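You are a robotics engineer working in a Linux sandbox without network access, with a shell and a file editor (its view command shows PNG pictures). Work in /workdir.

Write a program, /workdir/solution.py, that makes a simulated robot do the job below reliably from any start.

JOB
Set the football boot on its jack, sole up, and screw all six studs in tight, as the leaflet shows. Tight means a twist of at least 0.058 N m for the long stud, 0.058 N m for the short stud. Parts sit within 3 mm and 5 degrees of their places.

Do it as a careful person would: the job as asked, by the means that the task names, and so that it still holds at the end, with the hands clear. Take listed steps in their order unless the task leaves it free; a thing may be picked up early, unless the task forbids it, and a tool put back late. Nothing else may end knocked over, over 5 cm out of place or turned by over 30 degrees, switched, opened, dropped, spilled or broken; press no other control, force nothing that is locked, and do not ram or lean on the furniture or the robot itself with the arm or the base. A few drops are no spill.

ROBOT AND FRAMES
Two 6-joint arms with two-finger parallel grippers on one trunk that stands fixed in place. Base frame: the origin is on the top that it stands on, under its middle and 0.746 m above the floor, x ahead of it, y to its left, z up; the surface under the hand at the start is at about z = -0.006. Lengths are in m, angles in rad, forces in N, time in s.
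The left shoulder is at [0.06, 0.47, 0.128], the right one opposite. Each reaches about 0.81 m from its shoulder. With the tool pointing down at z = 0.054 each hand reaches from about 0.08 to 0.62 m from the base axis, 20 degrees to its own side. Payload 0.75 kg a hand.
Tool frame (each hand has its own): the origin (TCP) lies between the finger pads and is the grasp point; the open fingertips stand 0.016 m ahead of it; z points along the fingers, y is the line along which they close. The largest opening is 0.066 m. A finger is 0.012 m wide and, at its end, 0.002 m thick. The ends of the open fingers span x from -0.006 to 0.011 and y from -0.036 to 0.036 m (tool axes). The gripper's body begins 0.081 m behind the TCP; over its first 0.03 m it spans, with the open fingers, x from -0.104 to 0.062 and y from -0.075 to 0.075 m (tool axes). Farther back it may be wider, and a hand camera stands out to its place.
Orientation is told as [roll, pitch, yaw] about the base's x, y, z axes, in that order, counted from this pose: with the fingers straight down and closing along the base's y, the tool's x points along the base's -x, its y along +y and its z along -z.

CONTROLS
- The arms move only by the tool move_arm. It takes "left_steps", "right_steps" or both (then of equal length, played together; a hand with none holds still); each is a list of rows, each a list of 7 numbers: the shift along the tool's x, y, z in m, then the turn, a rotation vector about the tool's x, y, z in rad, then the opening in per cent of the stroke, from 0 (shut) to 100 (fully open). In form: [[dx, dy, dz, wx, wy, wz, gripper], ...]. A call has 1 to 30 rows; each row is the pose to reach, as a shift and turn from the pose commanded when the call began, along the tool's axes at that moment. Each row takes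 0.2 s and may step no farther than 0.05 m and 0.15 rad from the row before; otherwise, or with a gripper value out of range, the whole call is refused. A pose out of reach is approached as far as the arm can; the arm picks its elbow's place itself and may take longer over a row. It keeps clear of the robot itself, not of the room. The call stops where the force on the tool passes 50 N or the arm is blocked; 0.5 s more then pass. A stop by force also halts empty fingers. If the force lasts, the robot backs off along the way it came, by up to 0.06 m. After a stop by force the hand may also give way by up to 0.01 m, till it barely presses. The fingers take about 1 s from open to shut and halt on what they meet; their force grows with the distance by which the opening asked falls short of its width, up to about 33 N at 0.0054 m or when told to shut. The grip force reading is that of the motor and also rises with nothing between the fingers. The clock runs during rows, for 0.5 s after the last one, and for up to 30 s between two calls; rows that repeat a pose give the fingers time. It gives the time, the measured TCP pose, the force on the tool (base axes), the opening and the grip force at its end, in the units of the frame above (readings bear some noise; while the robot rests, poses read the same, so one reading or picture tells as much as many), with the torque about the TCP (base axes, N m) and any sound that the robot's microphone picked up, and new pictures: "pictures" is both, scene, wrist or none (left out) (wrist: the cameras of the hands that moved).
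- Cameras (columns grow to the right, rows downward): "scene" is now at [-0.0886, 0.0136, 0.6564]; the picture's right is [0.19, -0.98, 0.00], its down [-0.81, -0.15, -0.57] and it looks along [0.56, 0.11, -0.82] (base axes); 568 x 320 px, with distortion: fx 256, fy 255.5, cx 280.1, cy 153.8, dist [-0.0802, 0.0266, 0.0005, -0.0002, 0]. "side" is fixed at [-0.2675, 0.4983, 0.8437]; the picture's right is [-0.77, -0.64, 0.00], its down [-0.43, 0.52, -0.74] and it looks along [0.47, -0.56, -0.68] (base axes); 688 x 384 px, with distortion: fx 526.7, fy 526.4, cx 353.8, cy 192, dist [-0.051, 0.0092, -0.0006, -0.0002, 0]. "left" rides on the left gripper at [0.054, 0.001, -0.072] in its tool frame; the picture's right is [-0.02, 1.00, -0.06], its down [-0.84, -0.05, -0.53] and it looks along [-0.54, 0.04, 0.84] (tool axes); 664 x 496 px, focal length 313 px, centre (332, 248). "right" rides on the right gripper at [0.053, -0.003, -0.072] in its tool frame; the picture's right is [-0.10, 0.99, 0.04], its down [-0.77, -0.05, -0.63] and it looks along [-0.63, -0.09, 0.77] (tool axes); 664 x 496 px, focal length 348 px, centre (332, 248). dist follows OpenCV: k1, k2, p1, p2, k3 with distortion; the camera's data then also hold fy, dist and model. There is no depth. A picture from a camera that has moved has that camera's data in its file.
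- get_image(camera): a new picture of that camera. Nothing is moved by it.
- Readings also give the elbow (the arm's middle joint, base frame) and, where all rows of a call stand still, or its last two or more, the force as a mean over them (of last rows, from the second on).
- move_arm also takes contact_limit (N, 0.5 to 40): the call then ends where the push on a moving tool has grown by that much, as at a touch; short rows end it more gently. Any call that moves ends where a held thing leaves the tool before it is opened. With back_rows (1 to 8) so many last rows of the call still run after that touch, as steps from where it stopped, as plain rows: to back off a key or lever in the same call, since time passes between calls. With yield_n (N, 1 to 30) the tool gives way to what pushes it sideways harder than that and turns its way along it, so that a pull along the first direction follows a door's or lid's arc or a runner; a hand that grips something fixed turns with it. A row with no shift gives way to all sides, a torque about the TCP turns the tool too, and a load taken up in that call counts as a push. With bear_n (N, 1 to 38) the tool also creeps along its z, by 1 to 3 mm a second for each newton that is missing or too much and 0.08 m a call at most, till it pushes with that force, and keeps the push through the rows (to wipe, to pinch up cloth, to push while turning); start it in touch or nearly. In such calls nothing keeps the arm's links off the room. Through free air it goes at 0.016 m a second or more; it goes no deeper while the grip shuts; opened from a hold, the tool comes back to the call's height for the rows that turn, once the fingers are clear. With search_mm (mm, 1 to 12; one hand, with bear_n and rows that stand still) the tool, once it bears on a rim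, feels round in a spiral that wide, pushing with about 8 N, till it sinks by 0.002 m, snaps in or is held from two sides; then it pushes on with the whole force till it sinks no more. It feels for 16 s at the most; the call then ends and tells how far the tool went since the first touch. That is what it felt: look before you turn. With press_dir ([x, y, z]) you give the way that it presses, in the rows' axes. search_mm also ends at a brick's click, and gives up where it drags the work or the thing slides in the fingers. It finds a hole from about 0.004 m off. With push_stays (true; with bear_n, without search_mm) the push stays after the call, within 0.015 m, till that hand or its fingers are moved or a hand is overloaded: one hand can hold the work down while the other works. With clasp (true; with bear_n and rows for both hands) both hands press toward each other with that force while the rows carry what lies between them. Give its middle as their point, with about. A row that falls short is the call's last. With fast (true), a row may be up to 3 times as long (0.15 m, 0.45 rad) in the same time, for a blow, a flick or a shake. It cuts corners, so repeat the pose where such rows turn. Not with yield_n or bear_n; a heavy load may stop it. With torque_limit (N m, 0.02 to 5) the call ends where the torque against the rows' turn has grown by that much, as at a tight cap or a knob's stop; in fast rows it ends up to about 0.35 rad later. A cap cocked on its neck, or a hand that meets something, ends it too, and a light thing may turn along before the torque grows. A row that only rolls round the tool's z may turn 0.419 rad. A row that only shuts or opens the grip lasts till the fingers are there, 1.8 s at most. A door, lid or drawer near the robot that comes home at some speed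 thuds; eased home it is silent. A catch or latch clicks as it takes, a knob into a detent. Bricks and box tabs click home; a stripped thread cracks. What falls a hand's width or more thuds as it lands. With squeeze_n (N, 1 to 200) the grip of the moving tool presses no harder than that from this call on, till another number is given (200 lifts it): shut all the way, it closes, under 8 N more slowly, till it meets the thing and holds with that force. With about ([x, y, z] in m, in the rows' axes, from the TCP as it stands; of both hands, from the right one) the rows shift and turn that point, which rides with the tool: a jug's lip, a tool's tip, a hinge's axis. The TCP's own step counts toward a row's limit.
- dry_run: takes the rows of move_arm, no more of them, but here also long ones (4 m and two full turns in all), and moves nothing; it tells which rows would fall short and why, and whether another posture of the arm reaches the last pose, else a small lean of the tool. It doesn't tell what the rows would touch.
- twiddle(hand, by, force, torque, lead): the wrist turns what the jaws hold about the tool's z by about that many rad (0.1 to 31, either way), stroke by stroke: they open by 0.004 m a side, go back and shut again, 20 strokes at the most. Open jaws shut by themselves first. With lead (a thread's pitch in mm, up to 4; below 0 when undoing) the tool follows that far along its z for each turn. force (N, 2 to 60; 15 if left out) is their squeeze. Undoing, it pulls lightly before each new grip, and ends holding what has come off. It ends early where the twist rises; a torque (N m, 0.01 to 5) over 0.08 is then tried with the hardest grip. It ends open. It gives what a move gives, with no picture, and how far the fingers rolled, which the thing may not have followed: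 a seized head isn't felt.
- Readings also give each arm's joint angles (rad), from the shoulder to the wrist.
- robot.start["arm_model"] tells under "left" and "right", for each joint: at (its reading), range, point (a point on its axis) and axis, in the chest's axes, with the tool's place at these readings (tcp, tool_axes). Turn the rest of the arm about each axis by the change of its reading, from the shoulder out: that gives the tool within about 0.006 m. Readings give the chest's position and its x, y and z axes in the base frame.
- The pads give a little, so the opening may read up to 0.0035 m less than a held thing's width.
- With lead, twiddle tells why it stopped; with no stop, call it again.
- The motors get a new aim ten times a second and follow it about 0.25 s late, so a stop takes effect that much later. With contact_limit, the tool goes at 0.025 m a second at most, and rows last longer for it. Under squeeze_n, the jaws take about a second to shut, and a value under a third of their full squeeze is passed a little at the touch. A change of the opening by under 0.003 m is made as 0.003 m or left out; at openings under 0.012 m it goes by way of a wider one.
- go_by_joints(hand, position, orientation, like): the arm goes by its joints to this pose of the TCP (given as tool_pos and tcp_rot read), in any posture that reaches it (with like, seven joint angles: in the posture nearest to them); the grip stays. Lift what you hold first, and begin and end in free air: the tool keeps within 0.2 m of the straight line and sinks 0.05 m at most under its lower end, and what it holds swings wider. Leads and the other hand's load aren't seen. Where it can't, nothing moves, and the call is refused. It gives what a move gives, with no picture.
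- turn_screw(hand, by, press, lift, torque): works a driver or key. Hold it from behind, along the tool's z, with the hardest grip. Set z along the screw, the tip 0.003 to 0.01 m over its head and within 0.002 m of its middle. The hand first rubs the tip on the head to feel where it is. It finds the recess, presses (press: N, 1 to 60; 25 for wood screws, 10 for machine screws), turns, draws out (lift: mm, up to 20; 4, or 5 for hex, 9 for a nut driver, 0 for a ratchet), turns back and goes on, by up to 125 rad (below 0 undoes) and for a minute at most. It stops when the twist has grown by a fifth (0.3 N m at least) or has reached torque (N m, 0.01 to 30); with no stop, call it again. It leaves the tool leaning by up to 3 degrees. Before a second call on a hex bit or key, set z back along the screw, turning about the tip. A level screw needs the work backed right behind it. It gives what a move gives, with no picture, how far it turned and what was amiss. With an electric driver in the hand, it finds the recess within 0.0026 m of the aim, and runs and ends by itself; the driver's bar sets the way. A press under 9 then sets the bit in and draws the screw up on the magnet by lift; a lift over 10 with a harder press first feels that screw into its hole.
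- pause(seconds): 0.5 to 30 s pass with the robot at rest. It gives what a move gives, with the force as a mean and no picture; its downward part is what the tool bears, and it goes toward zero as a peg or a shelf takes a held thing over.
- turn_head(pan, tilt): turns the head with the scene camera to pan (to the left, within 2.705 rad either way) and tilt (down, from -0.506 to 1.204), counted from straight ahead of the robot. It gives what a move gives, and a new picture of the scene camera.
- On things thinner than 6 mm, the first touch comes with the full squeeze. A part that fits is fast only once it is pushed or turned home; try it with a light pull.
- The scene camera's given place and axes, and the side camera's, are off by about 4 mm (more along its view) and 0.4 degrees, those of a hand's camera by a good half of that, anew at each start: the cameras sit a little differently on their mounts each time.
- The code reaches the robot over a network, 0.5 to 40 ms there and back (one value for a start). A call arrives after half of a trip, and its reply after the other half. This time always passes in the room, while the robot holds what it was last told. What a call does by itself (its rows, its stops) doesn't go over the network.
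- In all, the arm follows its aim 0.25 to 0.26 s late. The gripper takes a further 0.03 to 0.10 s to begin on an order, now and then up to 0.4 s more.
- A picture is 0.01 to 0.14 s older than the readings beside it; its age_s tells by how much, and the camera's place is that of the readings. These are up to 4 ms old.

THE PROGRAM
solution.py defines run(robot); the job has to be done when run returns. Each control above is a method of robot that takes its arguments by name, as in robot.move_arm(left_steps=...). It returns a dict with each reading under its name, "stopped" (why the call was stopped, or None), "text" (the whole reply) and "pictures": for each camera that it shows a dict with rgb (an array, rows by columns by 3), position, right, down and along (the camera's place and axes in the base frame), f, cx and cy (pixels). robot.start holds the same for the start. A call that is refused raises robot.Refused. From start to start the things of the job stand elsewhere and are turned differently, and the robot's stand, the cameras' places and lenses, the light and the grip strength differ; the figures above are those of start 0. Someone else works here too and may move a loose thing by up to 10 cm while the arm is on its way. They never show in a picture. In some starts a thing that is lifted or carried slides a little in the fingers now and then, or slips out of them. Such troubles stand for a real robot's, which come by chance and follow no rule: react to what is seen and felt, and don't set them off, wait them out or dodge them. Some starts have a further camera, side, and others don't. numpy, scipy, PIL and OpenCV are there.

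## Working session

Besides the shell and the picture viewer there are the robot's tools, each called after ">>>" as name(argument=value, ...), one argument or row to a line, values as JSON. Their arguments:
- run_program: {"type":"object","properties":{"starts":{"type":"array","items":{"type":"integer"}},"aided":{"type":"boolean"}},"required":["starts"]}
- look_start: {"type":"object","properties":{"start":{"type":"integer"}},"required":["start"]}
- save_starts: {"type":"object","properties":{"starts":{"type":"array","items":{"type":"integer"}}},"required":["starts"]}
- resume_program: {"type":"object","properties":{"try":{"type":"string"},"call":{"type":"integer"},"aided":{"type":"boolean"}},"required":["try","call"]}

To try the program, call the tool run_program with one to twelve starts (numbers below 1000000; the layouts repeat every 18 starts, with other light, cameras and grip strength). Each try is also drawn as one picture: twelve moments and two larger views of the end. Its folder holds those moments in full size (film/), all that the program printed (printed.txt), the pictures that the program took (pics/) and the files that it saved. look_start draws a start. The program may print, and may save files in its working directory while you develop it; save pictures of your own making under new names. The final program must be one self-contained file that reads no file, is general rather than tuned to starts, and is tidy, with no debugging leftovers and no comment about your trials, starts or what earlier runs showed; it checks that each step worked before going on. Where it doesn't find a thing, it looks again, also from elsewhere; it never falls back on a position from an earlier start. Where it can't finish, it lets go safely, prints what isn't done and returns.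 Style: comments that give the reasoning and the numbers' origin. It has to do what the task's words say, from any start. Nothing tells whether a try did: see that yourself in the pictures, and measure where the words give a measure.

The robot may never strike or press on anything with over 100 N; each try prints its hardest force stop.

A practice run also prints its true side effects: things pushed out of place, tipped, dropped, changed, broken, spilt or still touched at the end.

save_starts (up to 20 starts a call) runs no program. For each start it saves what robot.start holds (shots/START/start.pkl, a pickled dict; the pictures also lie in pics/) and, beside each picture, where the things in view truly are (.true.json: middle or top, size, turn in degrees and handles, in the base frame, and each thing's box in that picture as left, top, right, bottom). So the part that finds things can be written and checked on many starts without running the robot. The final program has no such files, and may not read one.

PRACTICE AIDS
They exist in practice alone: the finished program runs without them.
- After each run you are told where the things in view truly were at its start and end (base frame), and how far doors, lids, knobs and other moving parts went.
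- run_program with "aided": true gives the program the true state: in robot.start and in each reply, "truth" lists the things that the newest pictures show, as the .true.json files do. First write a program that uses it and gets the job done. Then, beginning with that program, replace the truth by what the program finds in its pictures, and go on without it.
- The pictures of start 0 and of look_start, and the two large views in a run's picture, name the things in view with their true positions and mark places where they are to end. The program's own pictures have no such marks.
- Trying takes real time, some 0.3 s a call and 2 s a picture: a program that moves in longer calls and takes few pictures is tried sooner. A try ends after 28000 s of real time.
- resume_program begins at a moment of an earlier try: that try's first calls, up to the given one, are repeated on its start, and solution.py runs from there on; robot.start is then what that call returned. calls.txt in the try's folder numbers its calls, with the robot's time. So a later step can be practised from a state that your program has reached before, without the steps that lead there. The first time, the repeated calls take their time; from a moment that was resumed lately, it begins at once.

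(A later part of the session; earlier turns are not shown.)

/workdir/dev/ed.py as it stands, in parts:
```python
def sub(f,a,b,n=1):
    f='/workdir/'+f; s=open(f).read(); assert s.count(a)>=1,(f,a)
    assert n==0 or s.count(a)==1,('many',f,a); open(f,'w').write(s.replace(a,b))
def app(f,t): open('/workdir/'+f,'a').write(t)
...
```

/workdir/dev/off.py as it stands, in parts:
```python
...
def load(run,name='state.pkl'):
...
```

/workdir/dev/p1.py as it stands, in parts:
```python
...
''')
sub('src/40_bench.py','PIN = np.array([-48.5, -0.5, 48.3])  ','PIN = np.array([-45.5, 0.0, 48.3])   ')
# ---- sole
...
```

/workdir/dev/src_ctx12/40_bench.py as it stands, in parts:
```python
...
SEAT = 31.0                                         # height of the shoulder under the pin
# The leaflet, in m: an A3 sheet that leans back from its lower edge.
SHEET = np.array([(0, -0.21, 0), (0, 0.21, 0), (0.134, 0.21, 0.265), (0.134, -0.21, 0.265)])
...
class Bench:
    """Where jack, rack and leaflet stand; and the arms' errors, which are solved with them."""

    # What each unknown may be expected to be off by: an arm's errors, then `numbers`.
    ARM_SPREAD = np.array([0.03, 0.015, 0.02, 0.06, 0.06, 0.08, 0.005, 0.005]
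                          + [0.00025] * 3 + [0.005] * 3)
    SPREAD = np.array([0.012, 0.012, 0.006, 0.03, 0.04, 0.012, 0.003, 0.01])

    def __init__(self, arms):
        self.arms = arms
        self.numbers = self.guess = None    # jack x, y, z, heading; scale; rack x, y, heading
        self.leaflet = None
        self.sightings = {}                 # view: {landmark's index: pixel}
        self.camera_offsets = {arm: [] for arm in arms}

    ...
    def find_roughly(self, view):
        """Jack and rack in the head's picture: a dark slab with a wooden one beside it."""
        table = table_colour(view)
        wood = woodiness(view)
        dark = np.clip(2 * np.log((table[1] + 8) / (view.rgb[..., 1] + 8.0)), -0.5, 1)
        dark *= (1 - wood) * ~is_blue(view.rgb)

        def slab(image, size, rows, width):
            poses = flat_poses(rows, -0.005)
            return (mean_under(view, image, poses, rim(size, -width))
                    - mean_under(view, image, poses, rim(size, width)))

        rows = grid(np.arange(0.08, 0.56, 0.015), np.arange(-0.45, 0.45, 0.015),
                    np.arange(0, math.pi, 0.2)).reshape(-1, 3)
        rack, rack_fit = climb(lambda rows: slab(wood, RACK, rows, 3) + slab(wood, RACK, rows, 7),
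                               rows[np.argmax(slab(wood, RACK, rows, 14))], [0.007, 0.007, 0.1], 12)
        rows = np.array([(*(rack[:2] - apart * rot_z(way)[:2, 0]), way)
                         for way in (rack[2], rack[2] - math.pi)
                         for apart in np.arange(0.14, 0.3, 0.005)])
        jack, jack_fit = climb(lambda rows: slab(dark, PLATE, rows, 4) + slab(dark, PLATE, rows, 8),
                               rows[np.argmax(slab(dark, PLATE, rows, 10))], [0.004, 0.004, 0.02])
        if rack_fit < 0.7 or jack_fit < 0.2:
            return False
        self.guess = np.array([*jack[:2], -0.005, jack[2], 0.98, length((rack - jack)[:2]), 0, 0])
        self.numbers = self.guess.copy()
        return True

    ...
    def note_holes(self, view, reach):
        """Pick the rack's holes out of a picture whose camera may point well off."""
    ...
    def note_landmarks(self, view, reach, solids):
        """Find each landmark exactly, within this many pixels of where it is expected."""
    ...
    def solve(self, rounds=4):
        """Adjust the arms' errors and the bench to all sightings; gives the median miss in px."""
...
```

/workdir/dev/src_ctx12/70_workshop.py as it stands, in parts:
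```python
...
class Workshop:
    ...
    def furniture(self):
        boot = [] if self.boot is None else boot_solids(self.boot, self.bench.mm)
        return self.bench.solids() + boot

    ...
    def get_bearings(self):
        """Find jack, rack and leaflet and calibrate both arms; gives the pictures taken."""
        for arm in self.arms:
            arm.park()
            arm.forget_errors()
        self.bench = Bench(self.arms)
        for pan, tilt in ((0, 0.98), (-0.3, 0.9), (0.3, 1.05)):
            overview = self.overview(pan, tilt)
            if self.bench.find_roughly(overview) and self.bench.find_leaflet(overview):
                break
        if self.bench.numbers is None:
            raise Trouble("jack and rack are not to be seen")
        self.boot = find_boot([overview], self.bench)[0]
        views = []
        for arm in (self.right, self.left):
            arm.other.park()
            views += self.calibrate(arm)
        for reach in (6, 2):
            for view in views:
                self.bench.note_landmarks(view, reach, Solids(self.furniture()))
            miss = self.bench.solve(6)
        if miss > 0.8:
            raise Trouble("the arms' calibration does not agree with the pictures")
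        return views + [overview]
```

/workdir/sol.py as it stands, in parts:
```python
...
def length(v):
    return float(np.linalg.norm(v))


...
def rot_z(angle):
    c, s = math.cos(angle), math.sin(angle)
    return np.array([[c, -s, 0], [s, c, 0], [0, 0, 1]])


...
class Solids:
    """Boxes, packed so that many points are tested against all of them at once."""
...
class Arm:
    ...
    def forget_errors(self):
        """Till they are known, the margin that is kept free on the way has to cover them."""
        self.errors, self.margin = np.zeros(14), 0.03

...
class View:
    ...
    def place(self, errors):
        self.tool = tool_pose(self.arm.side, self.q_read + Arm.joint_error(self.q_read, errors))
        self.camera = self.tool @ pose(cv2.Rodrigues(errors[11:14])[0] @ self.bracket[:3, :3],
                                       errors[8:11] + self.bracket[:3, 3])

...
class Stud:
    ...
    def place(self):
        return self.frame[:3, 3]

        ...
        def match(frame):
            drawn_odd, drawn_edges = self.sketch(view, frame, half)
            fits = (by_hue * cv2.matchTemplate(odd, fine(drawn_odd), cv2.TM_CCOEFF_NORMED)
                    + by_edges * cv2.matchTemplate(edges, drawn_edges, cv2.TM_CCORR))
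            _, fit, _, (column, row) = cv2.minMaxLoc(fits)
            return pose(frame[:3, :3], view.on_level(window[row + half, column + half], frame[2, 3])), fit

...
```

```bash
cd /workdir && cat src/80_mount.py
```

```text
# ------------------------------------------------------- mounting the boot
# No wrist can turn the boot right over above the table. So one hand lifts it by its last and
# holds it sideways, and the other takes it by the waist from the sole's side and sets it down.

def seat_pose(bench):
    return bench.jack @ pose(np.diag([1.0, -1, -1]), np.r_[PIN[:2], SEAT + LAST_TOP] * bench.mm)


def boot_grips(x, z, depth, tilts, mm):
    """Tool poses in the boot's frame that close across it, with the fingertips `depth` beyond
    the point x, z; each comes with its lean from the square grip."""
    return [(abs(math.sin(tilt)), pose(rot_y(tilt) @ rot_z(flip), np.array([x, 0, z]) * mm)
             @ shift((depth * mm - 0.016) * UP)) for tilt in tilts for flip in (0, math.pi)]


def last_grips(mm):
    return boot_grips(22, LAST_TOP - 2, 12, math.pi + np.array([0, -0.25, 0.25]), mm)


def waist_grips(mm):
    """As near the boot's balance point as its width allows, so that it does not pivot."""
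    return boot_grips(32, 5, 16, np.arange(-0.75, 0.1, 0.15), mm)


def instep_grips(mm):
    """From sole to instep, as near the boot's middle as the opening allows. A lean toward the
    toe leaves the waist free for the other hand."""
    return [(abs(side * lean - 0.4),
             pose(axes_from(side * rot_z(lean)[:, 1], [way, 0, 0]), np.array([72, 3, 27]) * mm)
             @ shift((10 * mm - 0.016) * UP))
            for side, way, lean in itertools.product((1, -1), (1, -1), np.linspace(-0.6, 0.6, 7))]


def backed(tool, by):
    return tool @ shift(-by * UP)


def locate_boot(shop):
    """Look at the boot from above; gives the picture."""
    bench = shop.bench
    for _ in range(3):
        if shop.boot is None:
            for arm in shop.arms:
                arm.park()
            shop.boot = find_boot([shop.overview()], bench)[0]
        arm = shop.nearest_arm(shop.boot[:3, 3])
        ends = np.array([(-45, 0, 70), (0, 0, 85), (140, 0, 35), (90, 45, 35), (90, -35, 35)])
        view = shop.look_at(arm, carry(shop.boot, ends * bench.mm), (0.27, 0.36), 0.4)
        expected = shop.boot
        shop.boot, fit = find_boot([view], bench)
        note("boot", fit, length((shop.boot - expected)[:3, 3]), shop.boot[2, :3])
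        if fit < 0.7:
            shop.boot = None
        elif length((shop.boot - expected)[:3, 3]) < 0.03:
            return view
    raise Trouble("the boot is not to be seen")


def grasp_boot(shop, view, grips, width, lift):
    """Lift the boot, just seen in this picture, by the left hand's easiest of these grips."""
    arm, solids, balls = shop.left, Solids(shop.things(boot=False)), padded(hand_balls(OPEN), 0.1)
    choice = cheapest((lean + arm.effort([shop.boot @ grip, backed(shop.boot @ grip, 0.06),
                                          raised(shop.boot @ grip, lift + 0.01)], solids, balls), grip)
                      for lean, grip in grips)
    if choice is None:
        raise Trouble("the boot lies where the fingers cannot get round it")
    grip = choice[0]
    arm.other.park()
    arm.travel(backed(shop.boot @ grip, 0.06), OPEN)
    expected = shop.boot @ grip
    shop.boot, fit = find_boot([view, shop.picture(arm)], shop.bench)
    note("boot close", fit, (shop.boot @ grip - expected)[:3, 3] * 1e3, shop.boot[2, :3])
    if fit < 0.65 or length((shop.boot @ grip - expected)[:2, 3]) > 0.012:
        raise Trouble("the boot is no longer where it was seen")
    arm.settle(backed(shop.boot @ grip, 0.045), within=2 * MM, along=5 * MM)
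    arm.line(shop.boot @ grip, 0.01)
    arm.settle(shop.boot @ grip, within=2 * MM)
    if abs(arm.grip(0) - width) > 0.007:
        arm.grip(OPEN)
        arm.line(backed(arm.tool, 0.06))
        raise Trouble("the fingers did not close on the boot")
    note("grasped", arm)
    arm.hold(inverse(arm.tool) @ shop.boot, boot_balls(shop.bench.mm))
    shop.boot = None
    arm.line(raised(arm.tool, lift), 0.008)


def pivoted(held, by):
    """A held pose, turned about the line through the middles of the pads."""
    return pose(rot_y(by), 0.008 * UP) @ raised(held, -0.008)


def lift_boot(shop):
    """Get the boot into one of the hands, however it rests."""
    view, arm, mm = locate_boot(shop), shop.left, shop.bench.mm
    if shop.boot[2, 2] > 0.7:
        grasp_boot(shop, view, last_grips(mm), 26 * mm, 0.05)
    elif shop.boot[2, 2] < -0.7:
        take_boot(shop, shop.boot)
    else:       # held ahead of its balance point, it may swing till it hangs heel down
        grasp_boot(shop, view, instep_grips(mm), 54 * mm, 0.13)
        arm.held = max((pivoted(arm.held, by) for by in np.arange(-2.4, 2.4, 0.1)),
                       key=lambda held: (arm.tool @ held)[2, 0])
        arm.load = np.vstack([arm.load, moved_balls(arm.held, boot_balls(mm))])


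def seating_grip(shop):
    """The squarest grip on the waist with which the right hand reaches the jack."""
    seat, solids = seat_pose(shop.bench), Solids(shop.bench.solids())
    choice = cheapest((3 * lean + shop.right.effort(
        [seat @ grip, raised(seat @ grip, 0.05), backed(seat @ grip, 0.06)], solids,
        padded(hand_balls(OPEN), 0.05)), grip) for lean, grip in waist_grips(shop.bench.mm))
    if choice is None:
        raise Trouble("the jack is out of reach")
    return choice[0]


def letting_go(arm, tool):
    """Back from this pose till the fingers are well clear of their load."""
    return backed(tool, 0.05 - arm.load[:, 2].min(initial=0))


def meeting_place(shop, take):
    """A pose for the boot, its sole upright and as low as can be, that suits both arms."""
    giver, taker = shop.arms
    solids, hand = Solids(shop.things()), hand_balls(OPEN) + [0, 0, 0, 0.025]
    laden = np.vstack([hand, giver.load + [0, 0, 0, 0.03]])
    hanging, choices = abs(giver.held[1, 2]) > 0.7, []
    for _ in range(4000):
        way = rot_z(RANDOM.uniform(0, math.pi))[:, 0]
        boot = pose(axes_from(way, UP if hanging else np.cross(RANDOM.choice([-1, 1]) * UP, way)),
                    RANDOM.uniform([0.1, -0.1, 0.1], [0.35, 0.25, 0.3]))
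        tool = giver.placing(boot)
        cost = 8 * boot[2, 3] + taker.effort([boot @ take, backed(boot @ take, 0.08)], solids, hand)
        if cost < math.inf:
            choices.append((cost + giver.effort([tool, letting_go(giver, tool)], solids, laden), boot))
    choice = cheapest(choices)
    if choice is None:
        raise Trouble("the hands have no room to pass the boot")
    return choice[0]


def take_boot(shop, boot):
    """Grip the boot, which is at this pose, by its waist with the right hand."""
    arm, mm, take = shop.right, shop.bench.mm, seating_grip(shop)
    if shop.left.held is None:
        shop.left.park()
    arm.travel(backed(boot @ take, 0.06), OPEN)
    boot, fit = track_sole(shop.picture(arm), boot, mm, None)
    note("nearer", fit, boot[:3, 3] * 1e3)
    if fit < 0.25:
        raise Trouble("the sole is no longer where it was seen")
    arm.settle(backed(boot @ take, 0.045), within=1.5 * MM, along=5 * MM)
    arm.line(boot @ take, 0.01)
    arm.settle(boot @ take, within=2 * MM, along=3 * MM)
    if not 0.046 < arm.grip(0) < 0.06:
        arm.grip(OPEN)
        arm.line(backed(arm.tool, 0.06))
        raise Trouble("the fingers did not close on the boot's waist")
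    arm.hold(inverse(arm.tool) @ boot, boot_balls(mm))
    shop.boot = None


def pass_boot(shop):
    (giver, taker), mm, take = shop.arms, shop.bench.mm, seating_grip(shop)
    giver.travel(giver.placing(meeting_place(shop, take)))
    expected = giver.tool @ giver.held
    view = shop.look_at(taker, carry(expected, SOCKETS * mm), (0.16, 0.24), 0.7, expected[:3, 2])
    found = (find_sole(view, giver.tool @ pivoted(giver.held, by), mm, 0.03)
             for by in sorted(np.linspace(-1.6, 1.6, 9), key=abs))
    boot = next((boot for boot in found
                 if boot is not None and track_sole(view, boot, mm, None)[1] > 0.3), None)
    if boot is None:
        raise Trouble("the sole of the lifted boot is not to be seen")
    note("passing", (inverse(expected) @ boot)[:3, 3] * 1e3, turn_of(inverse(expected) @ boot), track_sole(view, boot, mm, None)[1])
    giver.hold(inverse(giver.tool) @ boot, boot_balls(mm))
    if taker.effort([boot @ take], Solids(shop.things()), hand_balls(OPEN)) == math.inf:
        raise Trouble("the lifted boot has swung out of the other hand's reach")
    take_boot(shop, boot)
    away = letting_go(giver, giver.tool)
    giver.grip(OPEN)
    giver.line(away)


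def see_held_boot(shop, arm):
    """Follow the boot in the fingers; gives where the last's hole is in the tool frame."""
    held, fit = fit_held_sole(shop.picture(arm), arm.held, shop.bench.mm)
    note("held", fit, (held @ inverse(arm.held))[:3, 3] * 1e3, turn_of(held @ inverse(arm.held)))
    if fit > 0.2:       # half of the sole is out of the picture, so a good fit is 0.3 to 0.4
        arm.hold(held, boot_balls(shop.bench.mm))
    return carry(arm.held, LAST_TOP * shop.bench.mm * UP)


def over_pin(shop, slope, offset):
    """The tool pose that has the boot's toe down by `slope` and its hole `offset` mm from the
    pin's top, along the jack's axes."""
    bench = shop.bench
    hole = bench.jack @ pose(rot_y(slope) @ np.diag([1.0, -1, -1]), PIN * bench.mm + np.array(offset) * MM)
    return shop.right.placing(hole @ shift(-LAST_TOP * bench.mm * UP))


def feel_along(shop, goal):
    """Weave to this pose under a light push; gives the hole's offset, as for over_pin."""
    arm, jack = shop.right, shop.bench.jack
    arm.press_along([shift(aside * MM * jack[:3, 1]) @ between(arm.tool, goal, part)
                     for part, aside in zip(np.linspace(0, 1, 16), [2.5, 0, -2.5, 0] * 4)], 5)
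    off = (carry(inverse(jack) @ arm.tool, see_held_boot(shop, arm)) - PIN * shop.bench.mm) / MM
    note("searched", off, "slope", -(arm.tool @ arm.held)[2, 0], arm)
    return off


def seat_boot(shop):
    """Get the last's hole onto the pin, which is too close a fit to be hit by sight.

    The last is drawn back over the pin with the boot sloping by 0.14 rad, which just keeps its
    toe off the cradle. The pin's rim dips into the hole and holds it. Levelled and eased to and
    fro, the boot then slides down.
    """
    arm = shop.right
    shop.left.park()
    see_held_boot(shop, arm)
    arm.travel(over_pin(shop, 0.14, [0, 0, 40]))
    for aside in (0, 0, 3, -3):
        see_held_boot(shop, arm)
        arm.line(over_pin(shop, 0.14, [4, aside, 10]), 0.006)
        hole = see_held_boot(shop, arm)
        arm.settle(over_pin(shop, 0.14, [4, aside, 4]), hole)
        off = feel_along(shop, over_pin(shop, 0.14, [-7, aside, 4]))
        for ahead in (4, -5, 5, -6):
            if length(off[:2]) < 6 and off[2] > -8:         # half the pin's length
                off = feel_along(shop, over_pin(shop, 0.01, off + [ahead, 0, 0]))
        if length(off[:2]) < 10 and off[2] < -8:
            shop.boot = seat_pose(shop.bench)
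            arm.grip(OPEN)
            arm.line(backed(arm.tool, 0.06), 0.01)
            return
        arm.line(raised(arm.tool, 0.035), 0.006)
    raise Trouble("the boot does not go onto the pin")


def check_seat(shop):
    """Look for the sole over the jack; gives the boot's pose if it is there, seated or not."""
    mm, seat = shop.bench.mm, seat_pose(shop.bench)
    arm = shop.nearest_arm(seat[:3, 3])
    view = shop.look_at(arm, carry(seat, (SOCKETS - UP) * mm), (0.17, 0.25), 0.5)
    hiding = Solids(shop.things(boot=False))
    # Studs hide the sockets, which alone tell a tilt; the outline then has to fit a level sole.
    boot, fit = max((track_sole(view, guess, mm, hiding)
                     for guess in (seat, find_sole(view, seat, mm, 0.03)) if guess is not None),
                    key=itemgetter(1))
    off = inverse(seat) @ boot
    note("seated", view.no, fit, off[:3, 3] * 1e3, turn_of(off))
    # Anywhere but down on the pin, the boot is off by far more than the camera errs.
    shop.seated = fit > 0.35 and length(off[:3, 3]) < 0.006 and length(turn_of(off)) < 0.07
    return boot if fit > 0.35 else None


def mount_boot(shop):
    """Go on from wherever the boot is: on the table, in either hand or askew on the jack."""
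    if shop.left.held is None and shop.right.held is None:
        on_table = shop.boot is not None and shop.boot[2, 2] > -0.7
        boot = None if on_table else check_seat(shop)
        if boot is None:
            shop.boot = shop.boot if on_table else None
            lift_boot(shop)
        else:
            shop.boot = boot
            if shop.seated:
                return
            take_boot(shop, boot)
    if shop.right.held is None:
        pass_boot(shop)
    seat_boot(shop)
    boot = check_seat(shop)
    if not shop.seated:
        raise Trouble("the boot does not sit on its jack")
    shop.boot = pose(axes_from(-UP, boot[:3, 0]), boot[:3, 3])
```

```bash
cd /workdir && rm -rf dev/src_ctx13 && cp -r src dev/src_ctx13 && cd dev && python3 - <<'E'
from ed import *
sub('src/40_bench.py','''# The leaflet, in m: an A3''','''APART = 0.19                                        # m: jack and rack are fixed in one line
# The leaflet, in m: an A3''')
sub('src/40_bench.py','0.04, 0.012, 0.003, 0.01])','0.04, 0.001, 0.001, 0.003])')
sub('src/40_bench.py','''        rows = np.array([(*(rack[:2] - apart * rot_z(way)[:2, 0]), way)
                         for way in (rack[2], rack[2] - math.pi)
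                         for apart in np.arange(0.14, 0.3, 0.005)])
''','''        rows = np.array([(*(rack[:2] - APART * rot_z(way)[:2, 0]), way)
                         for way in (rack[2], rack[2] - math.pi)])
''')
sub('src/40_bench.py','0.98, length((rack - jack)[:2]), 0, 0])','0.98, APART, 0, 0])')
sub('src/70_workshop.py','''        if miss > 0.8:
''','''        # The holes alone would fit as well with the jack in a wrong place.
        bolts = sum(index >= 6 for seen in self.bench.sightings.values() for index in seen)
        if miss > 0.8 or bolts < len(views):
''')
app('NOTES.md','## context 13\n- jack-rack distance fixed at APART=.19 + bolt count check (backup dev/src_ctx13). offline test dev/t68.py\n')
E
cd .. && ./build.sh dev/dbg.py && cat > dev/t68.py <<'E'
from off import *
import glob,multiprocessing as mp
cv2.setNumThreads(1)
def one(run):
    w,V,S=load(run); old=w.bench.numbers.copy(); olde=[a.errors.copy() for a in w.arms]
    views=sorted(w.bench.sightings,key=lambda v:v.no); ov=[v for v in V if not v.arm and v.no<views[0].no][-1]
    for a in w.arms: a.forget_errors()
    b=w.bench=Bench(w.arms); ok=b.find_roughly(ov); b.leaflet=S['leaflet']; w.boot=views[0].boot
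    for v in views:
        v.place(v.arm.errors)
        n=sum(u.arm is v.arm for u in b.sightings)
        if b.note_holes(v,0.2 if n<2 else 0.08):
            b.solve(); h=b.sightings[v]; b.note_landmarks(v,12,Solids(w.furniture())); b.sightings[v]=h|b.sightings[v]; b.solve()
    for reach in (6,2):
        for v in list(b.sightings): b.note_landmarks(v,reach,Solids(w.furniture()))
        m=b.solve(6)
    c=np.bincount([k for s in b.sightings.values() for k in s],minlength=10)
    print(run,ok,len(b.sightings),'%.2f'%m,c[6:],'guess',np.round((b.guess-b.numbers)[[0,1,3]]*1e3),'d',np.round((b.numbers-old)*1e3,1),flush=True)
if __name__=='__main__':
    with mp.Pool(2) as p: p.map(one,sys.argv[1:],1)
E
cd dev && time python3 t68.py 051_start135 035_start59 051_start132 051_start133 051_start137 040_start120
```

```text
051_start135 True 12 0.10 [ 8  6  7 10] guess [ 13.  -6. -43.] d [-17.5 -11.8  -0.   39.6   0.1  -7.2  12.1 -41.5]
035_start59 True 12 0.15 [7 7 8 9] guess [ -8. -10. -45.] d [ -2.8  21.8  -0.3  12.6  -0.3  22.1  -2.9 -13. ]
051_start132 True 12 0.11 [ 6  3  8 10] guess [-19.   2.  10.] d [-0.  -0.  -0.  -0.  -0.2 -0.  -0.   0.1]
051_start133 True 12 0.11 [ 7  4 10  8] guess [ -5.  -1. -23.] d [-0.   0.   0.   0.1 -0.   0.  -0.   0.1]
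051_start137 True 12 0.16 [9 5 9 8] guess [-10.   1.  13.] d [ 0.1  0.  -0.  -0.1 -0.1  0.1 -0.   0. ]
040_start120 True 12 0.09 [5 5 7 9] guess [ -6.  -5. -15.] d [-0.   0.   0.  -0.8  0.  -0.1  0.1  0.5]
real	0m13.585s
user	0m25.395s
sys	0m1.038s
```

```bash
cd /workdir/dev && R=$(cd ../runs; for d in 03[4-9]_* 040_* 051_*; do [ -f $d/state.pkl ] && [ -f $d/v010.png ] && echo $d; done); timeout 560 python3 t68.py $R > t68.out 2>&1; wc -l t68.out; python3 - <<'E'
import re,numpy as np
for l in open('t68.out'):
    m=re.match(r'(\S+) (\w+) (\d+) (\S+) \[(.*?)\] guess \[(.*?)\] d \[(.*?)\]',l)
    if not m: print(l.rstrip()[:200]); continue
    c=np.array(m[5].split(),float); d=np.array(m[7].split(),float); g=np.array(m[6].split(),float)
    if m[2]!='True' or int(m[3])<12 or c.sum()<20 or np.abs(d).max()>1.5 or np.abs(g[:2]).max()>20 or abs(g[2])>60: print(l.rstrip())
E
```

```text
86 t68.out
035_start59 True 12 0.14 [7 7 8 9] guess [ -8. -10. -46.] d [ -2.9  21.8  -0.3  12.9  -0.4  22.1  -2.9 -12.8]
051_start135 True 12 0.10 [ 8  6  7 10] guess [ 14.  -6. -36.] d [-17.5 -11.8  -0.   39.7   0.2  -7.2  12.  -41.5]
```

```bash
cd /workdir && cat src/84_fetch.py
```

```text
# ------------------------------------------------ finding and fetching studs

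KINDS = ["short"] * 4 + ["long"] * 2        # for each socket, in the leaflet's order
ASTRIDE = 0.027                             # the opening round a stud: 5 mm to spare on each side
PUSHING = 0.006                             # makes the two tips one square pusher
HOVER = 0.025
CATCH = 0.25                                # the turn with which the thread takes hold


def make_out(views, place, bench):
    """The stud that best explains these pictures of a place, with its fit and lead."""
    found, pixel = [], views[0].project(place)
    for ground in np.unique(bench.ground(place + ring(0.012))):
        for kind in DOME:
            stud = Stud(kind, shift(views[0].on_level(pixel, ground + FLAT * bench.mm)), bench.mm)
            fit, lead = stud.fit_resting(views, ground)
            if colour_kind(views[0], stud.place) == kind:
                found += [(stud, fit, lead)] if bench.ground(stud.place) == ground else []
                break
    stud, fit, lead = max(found, key=itemgetter(1), default=(stud, 0, 0))
    # One picture cannot tell on which side of a step it lies.
    return stud, fit, lead if len(found) <= len(views) else 0


def inspect(shop, place):
    """Look closely at a place, from more sides while in doubt; tells if a stud was found."""
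    bench, arm = shop.bench, shop.nearest_arm(place)
    views, toward = [], -UP
    for _ in range(3):
        view = shop.look_at(arm, place + ring(0.012, 0.008, 8), (0.13, 0.3), 0.9, toward)
        for known in shop.studs:
            known.hide_in(view, 1)
        if not views:
            place = next((spot for spot in likely_places([view], bench, Solids(shop.things()))
                          if length(spot - place) < 0.02), place)
        views.append(view)
        # Studs fit by 0.9 to 1.7; corners of other things by under 0.8, and in one view only.
        stud, fit, lead = make_out(views, place, bench)
        note("inspect", view.no, stud.kind, fit, stud.place * 1e3, stud, lead)
        if fit < 0.45 or (fit > 0.9 and lead > 0.15):
            break
        place, toward = stud.place, 0.7 * rot_z(2.1) @ unit((place - view.eye) * [1, 1, 0]) - UP
    found = fit > 0.73 and all(length(stud.place - known.place) > 0.012 for known in shop.studs)
    shop.studs += [stud] if found else []
    return found


def wide_views(shop):
    """Fresh pictures of the whole table: from the head, and from a hand over each part."""
    for arm in shop.arms:
        arm.park()
    views = [shop.overview()]
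    for y in (0.22, 0.03, -0.14, -0.32):
        for x in (0.16, 0.36):
            place = np.array([x, y, shop.bench.table + 0.02]) + RANDOM.uniform(-0.03, 0.03, 3) * [1, 1, 0]
            # Looking aslant toward the jack also shows what lies under the boot.
            toward = RANDOM.uniform(0, 0.7) * unit(shop.bench.jack[:3, 3] - place) - UP
            views.append(shop.look_at(shop.nearest_arm(place), place + ring(0.05, 0, 8), (0.3, 0.42),
                                      0.9, toward))
    return views


def search(shop, places):
    """Inspect these places in turn till all studs are known, or a few were in vain."""
    limit = len(shop.blanks) + 3 + shop.setbacks
    for place in places:
        if len(shop.studs) == len(KINDS) or len(shop.blanks) == limit:
            break
        if all(length(place - stud.place) > 0.012 for stud in shop.studs):
            try:
                found = inspect(shop, place)
            except Trouble:         # no hand gets there for now
                found = False
            shop.blanks += [] if found else [place]


def survey(shop, views):
    """Search the likeliest places in these pictures, first those that were not tried before."""
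    for view, known in itertools.product(views, shop.studs):
        known.hide_in(view, 3)
    search(shop, sorted(likely_places(views, shop.bench, Solids(shop.furniture())),
                        key=lambda place: count_near(place, shop.blanks)))


def find_missing(shop):
    search(shop, shop.leads[::-1])
    shop.leads = []
    if len(shop.studs) < len(KINDS):
        survey(shop, wide_views(shop))


def pinch(frame, axes, opening):
    """The tool pose, in a stud's frame, that has it as deep between the fingers as the ground
    lets it: the fingertips stay 1 mm above what the stud lies on."""
    grip = pose(axes) @ shift([-0.003, 0, -0.0105])
    tool = frame @ grip
    tips = carry(tool, np.vstack([finger_points(opening, sign)[:6] for sign in (1, -1)]))
    too_low = frame[2, 3] - (FLAT - 1.2) * MM - tips[:, 2].min()
    return backed(grip, max(0, too_low) / max(0.3, -tool[2, 2]))


def side_grip(frame, slant, lean=0.0, flip=0.0):
    """A pinch across the hexagon, the fingers `slant` off the stem's direction and leaning
    sideways by `lean`. Unless it is flipped, the camera is on the dome's side."""
    sine, cosine = math.sin(slant), math.cos(slant)
    axes = rot_z(lean) @ axes_from([0, -sine, -cosine], [0, -cosine, sine]) @ rot_z(flip)
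    return pinch(frame, axes, ASTRIDE)


def pick_effort(arm, tool, solids, opening=ASTRIDE):
    """What it costs to come down to this pose and shut the fingers: more for each side on which
    they would touch something if they came 3 mm off."""
    hand = np.vstack([hand_balls(opening), hand_balls(2 * FLAT * MM)])
    cost = arm.effort([raised(tool, by) for by in (0, HOVER / 2, HOVER)], solids, padded(hand, 0.04))
    if cost < math.inf:
        roomy = moved_balls(tool, padded(hand, 0.09))
        cost += sum(0.7 * np.any(solids.distance(roomy[:, :3] + aside) < roomy[:, 3])
                    for aside in ring(3 * MM, MM, 8))
    return cost


def stud_in(shop, socket, spin):
    """The pose of a stud whose tip is just at a socket's mouth."""
    mouth = shop.boot @ shift(SOCKETS[socket] * shop.bench.mm)
    return mouth @ pose(rot_y(math.pi) @ rot_z(spin), TIP * shop.bench.mm * UP)


def peeking(tool):
    """Up and back from a socket, so that the camera sees it over the held stud."""
    return shift(0.024 * UP - 0.027 * unit(tool[:3, 2] * [1, 1, 0])) @ tool


def best_spin(shop, arm, socket, grip, solids, room=0.12):
    """The cost and the side from which a stud in this grip is best brought to a socket."""
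    balls, choices = padded(hand_balls(ASTRIDE), room), []
    for spin in np.radians(np.arange(0, 360, 12)):
        tool, turned = (stud_in(shop, socket, spin - by) @ grip for by in (0, CATCH))
        choices.append((arm.effort([tool, turned, raised(tool, HOVER), peeking(tool)], solids, balls),
                        spin))
    return min(choices)


def direct_plans(shop, stud, sockets):
    """Rows of cost, stud, arm, grip and socket: the ways to take it straight to a socket."""
    solids, plans = Solids(shop.things(but=stud)), []
    for arm, slant in itertools.product(shop.arms, np.radians([30, 40, 47, 55, 63, 72, 80])):
        grips = [(3 * abs(lean), side_grip(stud.frame, slant, lean)) for lean in (0, -0.2, 0.2)]
        cost, grip = min(((extra + pick_effort(arm, stud.frame @ grip, solids), grip)
                          for extra, grip in grips), key=itemgetter(0))
        if cost < math.inf:
            # About 55 degrees shares the turn out well and lets the camera see the stud's tilt.
            # After a setback, chance has a say, so that a way that failed is not just repeated.
            cost += 2 * abs(slant - 0.96) + 0.3 * shop.setbacks * RANDOM.uniform()
            plans += [(cost + best_spin(shop, arm, socket, grip, solids)[0], stud, arm, grip, socket)
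                      for socket in sockets]
    return plans


def any_grips(frame):
    """Rows of extra cost, grip and opening, for merely moving a stud."""
    upright = angle_between(frame[:3, 2], UP)
    grips = [(abs(slant - upright) + 3 * abs(lean), side_grip(frame, slant, lean, flip), ASTRIDE)
             for slant in np.radians(np.arange(30, 151, 15)) for lean in (0, -0.2, 0.2)
             for flip in (0, math.pi)]
    if abs(upright - math.pi / 2) < 0.2:
        # End to end, for a stud that lies along an edge.
        grips += [(1 + abs(lean), pinch(frame, rot_z(lean) @ axes_from([0, -1, 0], [way, 0, 0]), 0.034),
                   0.034) for lean in np.arange(-0.75, 0.8, 0.25) for way in (1, -1)]
    return grips


def pick_stud(shop, stud, arm, grip, opening=ASTRIDE):
    arm.other.park()
    arm.travel(raised(stud.frame @ grip, HOVER), opening)
    view = shop.picture(arm)
    shop.lose(stud)
    shop.misses.append(stud.place)
    fit = stud.find_again(view)
    rival = Stud(stud.kind, stud.frame, stud.mm).fit_resting([view], shop.bench.ground(stud.place))[0]
    frame = stud.frame
    note("pick", view.no, arm.side, stud.kind, fit, (frame[:3, 3] - shop.leads[-1]) * 1e3, (frame @ grip - arm.tool)[:3, 3] * 1e3, rival, stud)
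    if fit < max(0.45, rival - 0.3):
        raise Trouble(f"a {stud.kind} stud no longer lies as it was seen")
    arm.line(raised(frame @ grip, 0.004), 0.005)
    miss = arm.settle(frame @ grip, inverse(grip)[:3, 3], 0.8 * MM, MM)
    # In free air it gets to within 3 mm; if not, a finger has come down on something. Where
    # that keeps happening, a shallower hold has to do.
    width = arm.grip(0) if length(miss) < (3 + 0.5 * count_near(stud.place, shop.misses)) * MM else 0
    note("gripped", miss * 1e3, width)
    if not 0.012 < width < opening - 0.008:
        arm.grip(opening)
        arm.line(raised(arm.tool, HOVER))
        raise Trouble(f"the fingers did not close on the {stud.kind} stud")
    arm.hold(inverse(grip), stud.balls())
    shop.in_hand = stud
    arm.line(raised(arm.tool, HOVER), 0.006)
    del shop.leads[-1], shop.misses[-1]


def free_place(shop, arm, grip, opening):
    """Where a stud in this grip can be laid so that it is easy to fetch later."""
    bench, hand = shop.bench, padded(hand_balls(opening), 0.04)
    solids = Solids(shop.things() + boot_solids(seat_pose(bench), bench.mm))
    places = grid(np.arange(0.12, 0.45, 0.025), np.arange(-0.36, 0.36, 0.025), [0.0]).reshape(-1, 3)
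    places[:, 2] = bench.table + FLAT * bench.mm
    around = np.vstack([ring(radius, 0, 12) for radius in (0.01, 0.025, 0.04)])
    places = [place for place in places if solids.distance(place + around).min() > 0.006]
    choices = []
    for count, place in enumerate(sorted(places, key=lambda place: length(place - arm.tool[:3, 3]))):
        for way in np.radians(np.arange(0, 360, 30)):
            frame = pose(rot_z(way) @ turn([math.pi / 2, 0, 0]), place)
            cost = arm.effort([frame @ grip, raised(frame @ grip, 0.04)], solids, hand)
            if cost < math.inf:
                later = min(max(pick_effort(taker, frame @ side_grip(frame, slant), solids)
                                for slant in (0.82, 1.1)) for taker in shop.arms)
                choices.append((cost + 3 * later + shop.setbacks * RANDOM.uniform(), frame))
        # The longer it has looked, the less choosy it is.
        choice = cheapest(choice for choice in choices if choice[0] < 1.5 + 0.1 * count)
        if choice:
            return choice[0]
    raise Trouble("there is no free place to lay a stud")


def lay_down(shop, arm):
    stud, grip, opening = shop.in_hand, inverse(arm.held), arm.width + 0.012
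    # The side that faces away from the hand goes down, a flat if a small lean gives that.
    lean = heading(grip[:3, 2]) + math.pi / 2
    grip = pose(rot_z(np.clip(math.remainder(lean, math.pi / 3), -0.2, 0.2) - lean)) @ grip
    lying = pose(turn([math.pi / 2, 0, 0]))
    grip = max(grip, pinch(lying, grip[:3, :3], opening), key=lambda grip: grip[1, 3])
    # A hand that had room only beside the plate is held steeper; the stud then lands end first.
    hand = padded(hand_balls(opening), 0.06 + 0.05 * shop.setbacks)
    while np.min(carry(grip, hand[:, :3])[:, 1] - hand[:, 3]) < -FLAT * stud.mm:
        grip = pose(turn([math.copysign(0.05, grip[2, 2]), 0, 0]), [0, 0.7 * MM, 0]) @ grip
    stud.frame = free_place(shop, arm, grip, opening)
    tool = stud.frame @ grip
    arm.travel(raised(tool, HOVER))
    arm.line(raised(tool, 0.004), 0.005)
    arm.settle(tool, arm.held[:3, 3], tries=2)
    arm.grip(opening)
    shop.in_hand = None
    shop.leads.append(stud.place)
    arm.line(raised(arm.tool, 0.04), 0.006)
    find_missing(shop)


def nudge(shop, stud):
    """Push a stud that the fingers cannot get round into the open, with their tips nearly shut."""
    others, everything = Solids(shop.things(but=stud)), Solids(shop.things())
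    balls = padded(hand_balls(PUSHING), 0.06) + [0, 0, 0, 1.2 * MM]
    around = np.vstack([ring(radius, 0, 12) for radius in (0.012, 0.02, 0.03)])
    choices = []
    for way in ring(1):
        track = stud.place + np.outer(np.linspace(0, 0.03, 7), way)
        gaps = others.distance(track)
        cramped = np.mean(others.distance(track[-1] + around) < 0.004)
        for _ in range(80 if gaps.min() > gaps[0] - MM else 0):
            height, aside, lean = RANDOM.uniform([-0.006, -0.003, 0], [0.0045, 0.003, 1.1])
            axes = (turn(lean ** 2 * RANDOM.choice(ring(1))) @ axes_from(-UP, way)
                    @ rot_z(RANDOM.integers(4) * math.pi / 2))
            tool = pose(axes, stud.place + height * UP + aside * np.cross(UP, way))
            start, end = (shift(by * way) @ tool @ shift([-0.003, 0, -0.016]) for by in (-0.02, 0.018))
            for arm in shop.arms:
                cost = arm.effort([start, raised(start, HOVER)], everything, balls)
                if cost < math.inf:
                    cost += arm.effort(straight(start, end, 0.005) + [raised(end, HOVER)], others, balls)
                    choices.append((cost + 8 * cramped + 100 * (height + abs(aside)) + lean ** 2,
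                                    arm, start, end, track[-1]))
    choice = cheapest(choices)
    if choice is None:
        return False
    arm, start, end, place = choice
    arm.other.park()
    arm.travel(raised(start, HOVER), PUSHING)
    arm.line(raised(start, 0.004), 0.005)
    arm.settle(start, 0.016 * UP, along=MM)
    shop.lose(stud)
    shop.misses.append(stud.place)
    shop.leads.append(place)
    arm.line(end, 0.003)
    note("nudged", arm.side, (end - start)[:3, 3] * 1e3, (arm.tool - end)[:3, 3] * 1e3, start[:3, 2], stud)
    arm.line(raised(end, HOVER), 0.006)
    find_missing(shop)
    return True


def move_stud(shop, stud):
    """Get a stud that is hard to fetch to where it is easier; tells whether it was reached."""
    solids = Solids(shop.things(but=stud))
    misses = count_near(stud.place, shop.misses)
    cost, arm, *hold = min(
        ((extra + misses * RANDOM.uniform() + pick_effort(arm, stud.frame @ grip, solids, opening),
          arm, grip, opening) for extra, grip, opening in any_grips(stud.frame) for arm in shop.arms),
        key=itemgetter(0))
    # Where the best grip is cramped on most sides, a push comes first; then the two take turns.
    if (cost == math.inf or (misses + (cost > 5)) % 2) and nudge(shop, stud):
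        return True
    if cost < math.inf:
        pick_stud(shop, stud, arm, *hold)
        lay_down(shop, arm)
    return cost < math.inf


def is_handy(shop, stud):
    """Whether it can be taken with ease to any of its sockets once the boot is on the jack."""
    standing, shop.boot = shop.boot, seat_pose(shop.bench)
    sockets = {socket for socket, kind in enumerate(KINDS) if kind == stud.kind}
    reached = {plan[-1] for plan in direct_plans(shop, stud, sockets) if plan[0] < 2.5}
    shop.boot = standing
    return reached == sockets
```

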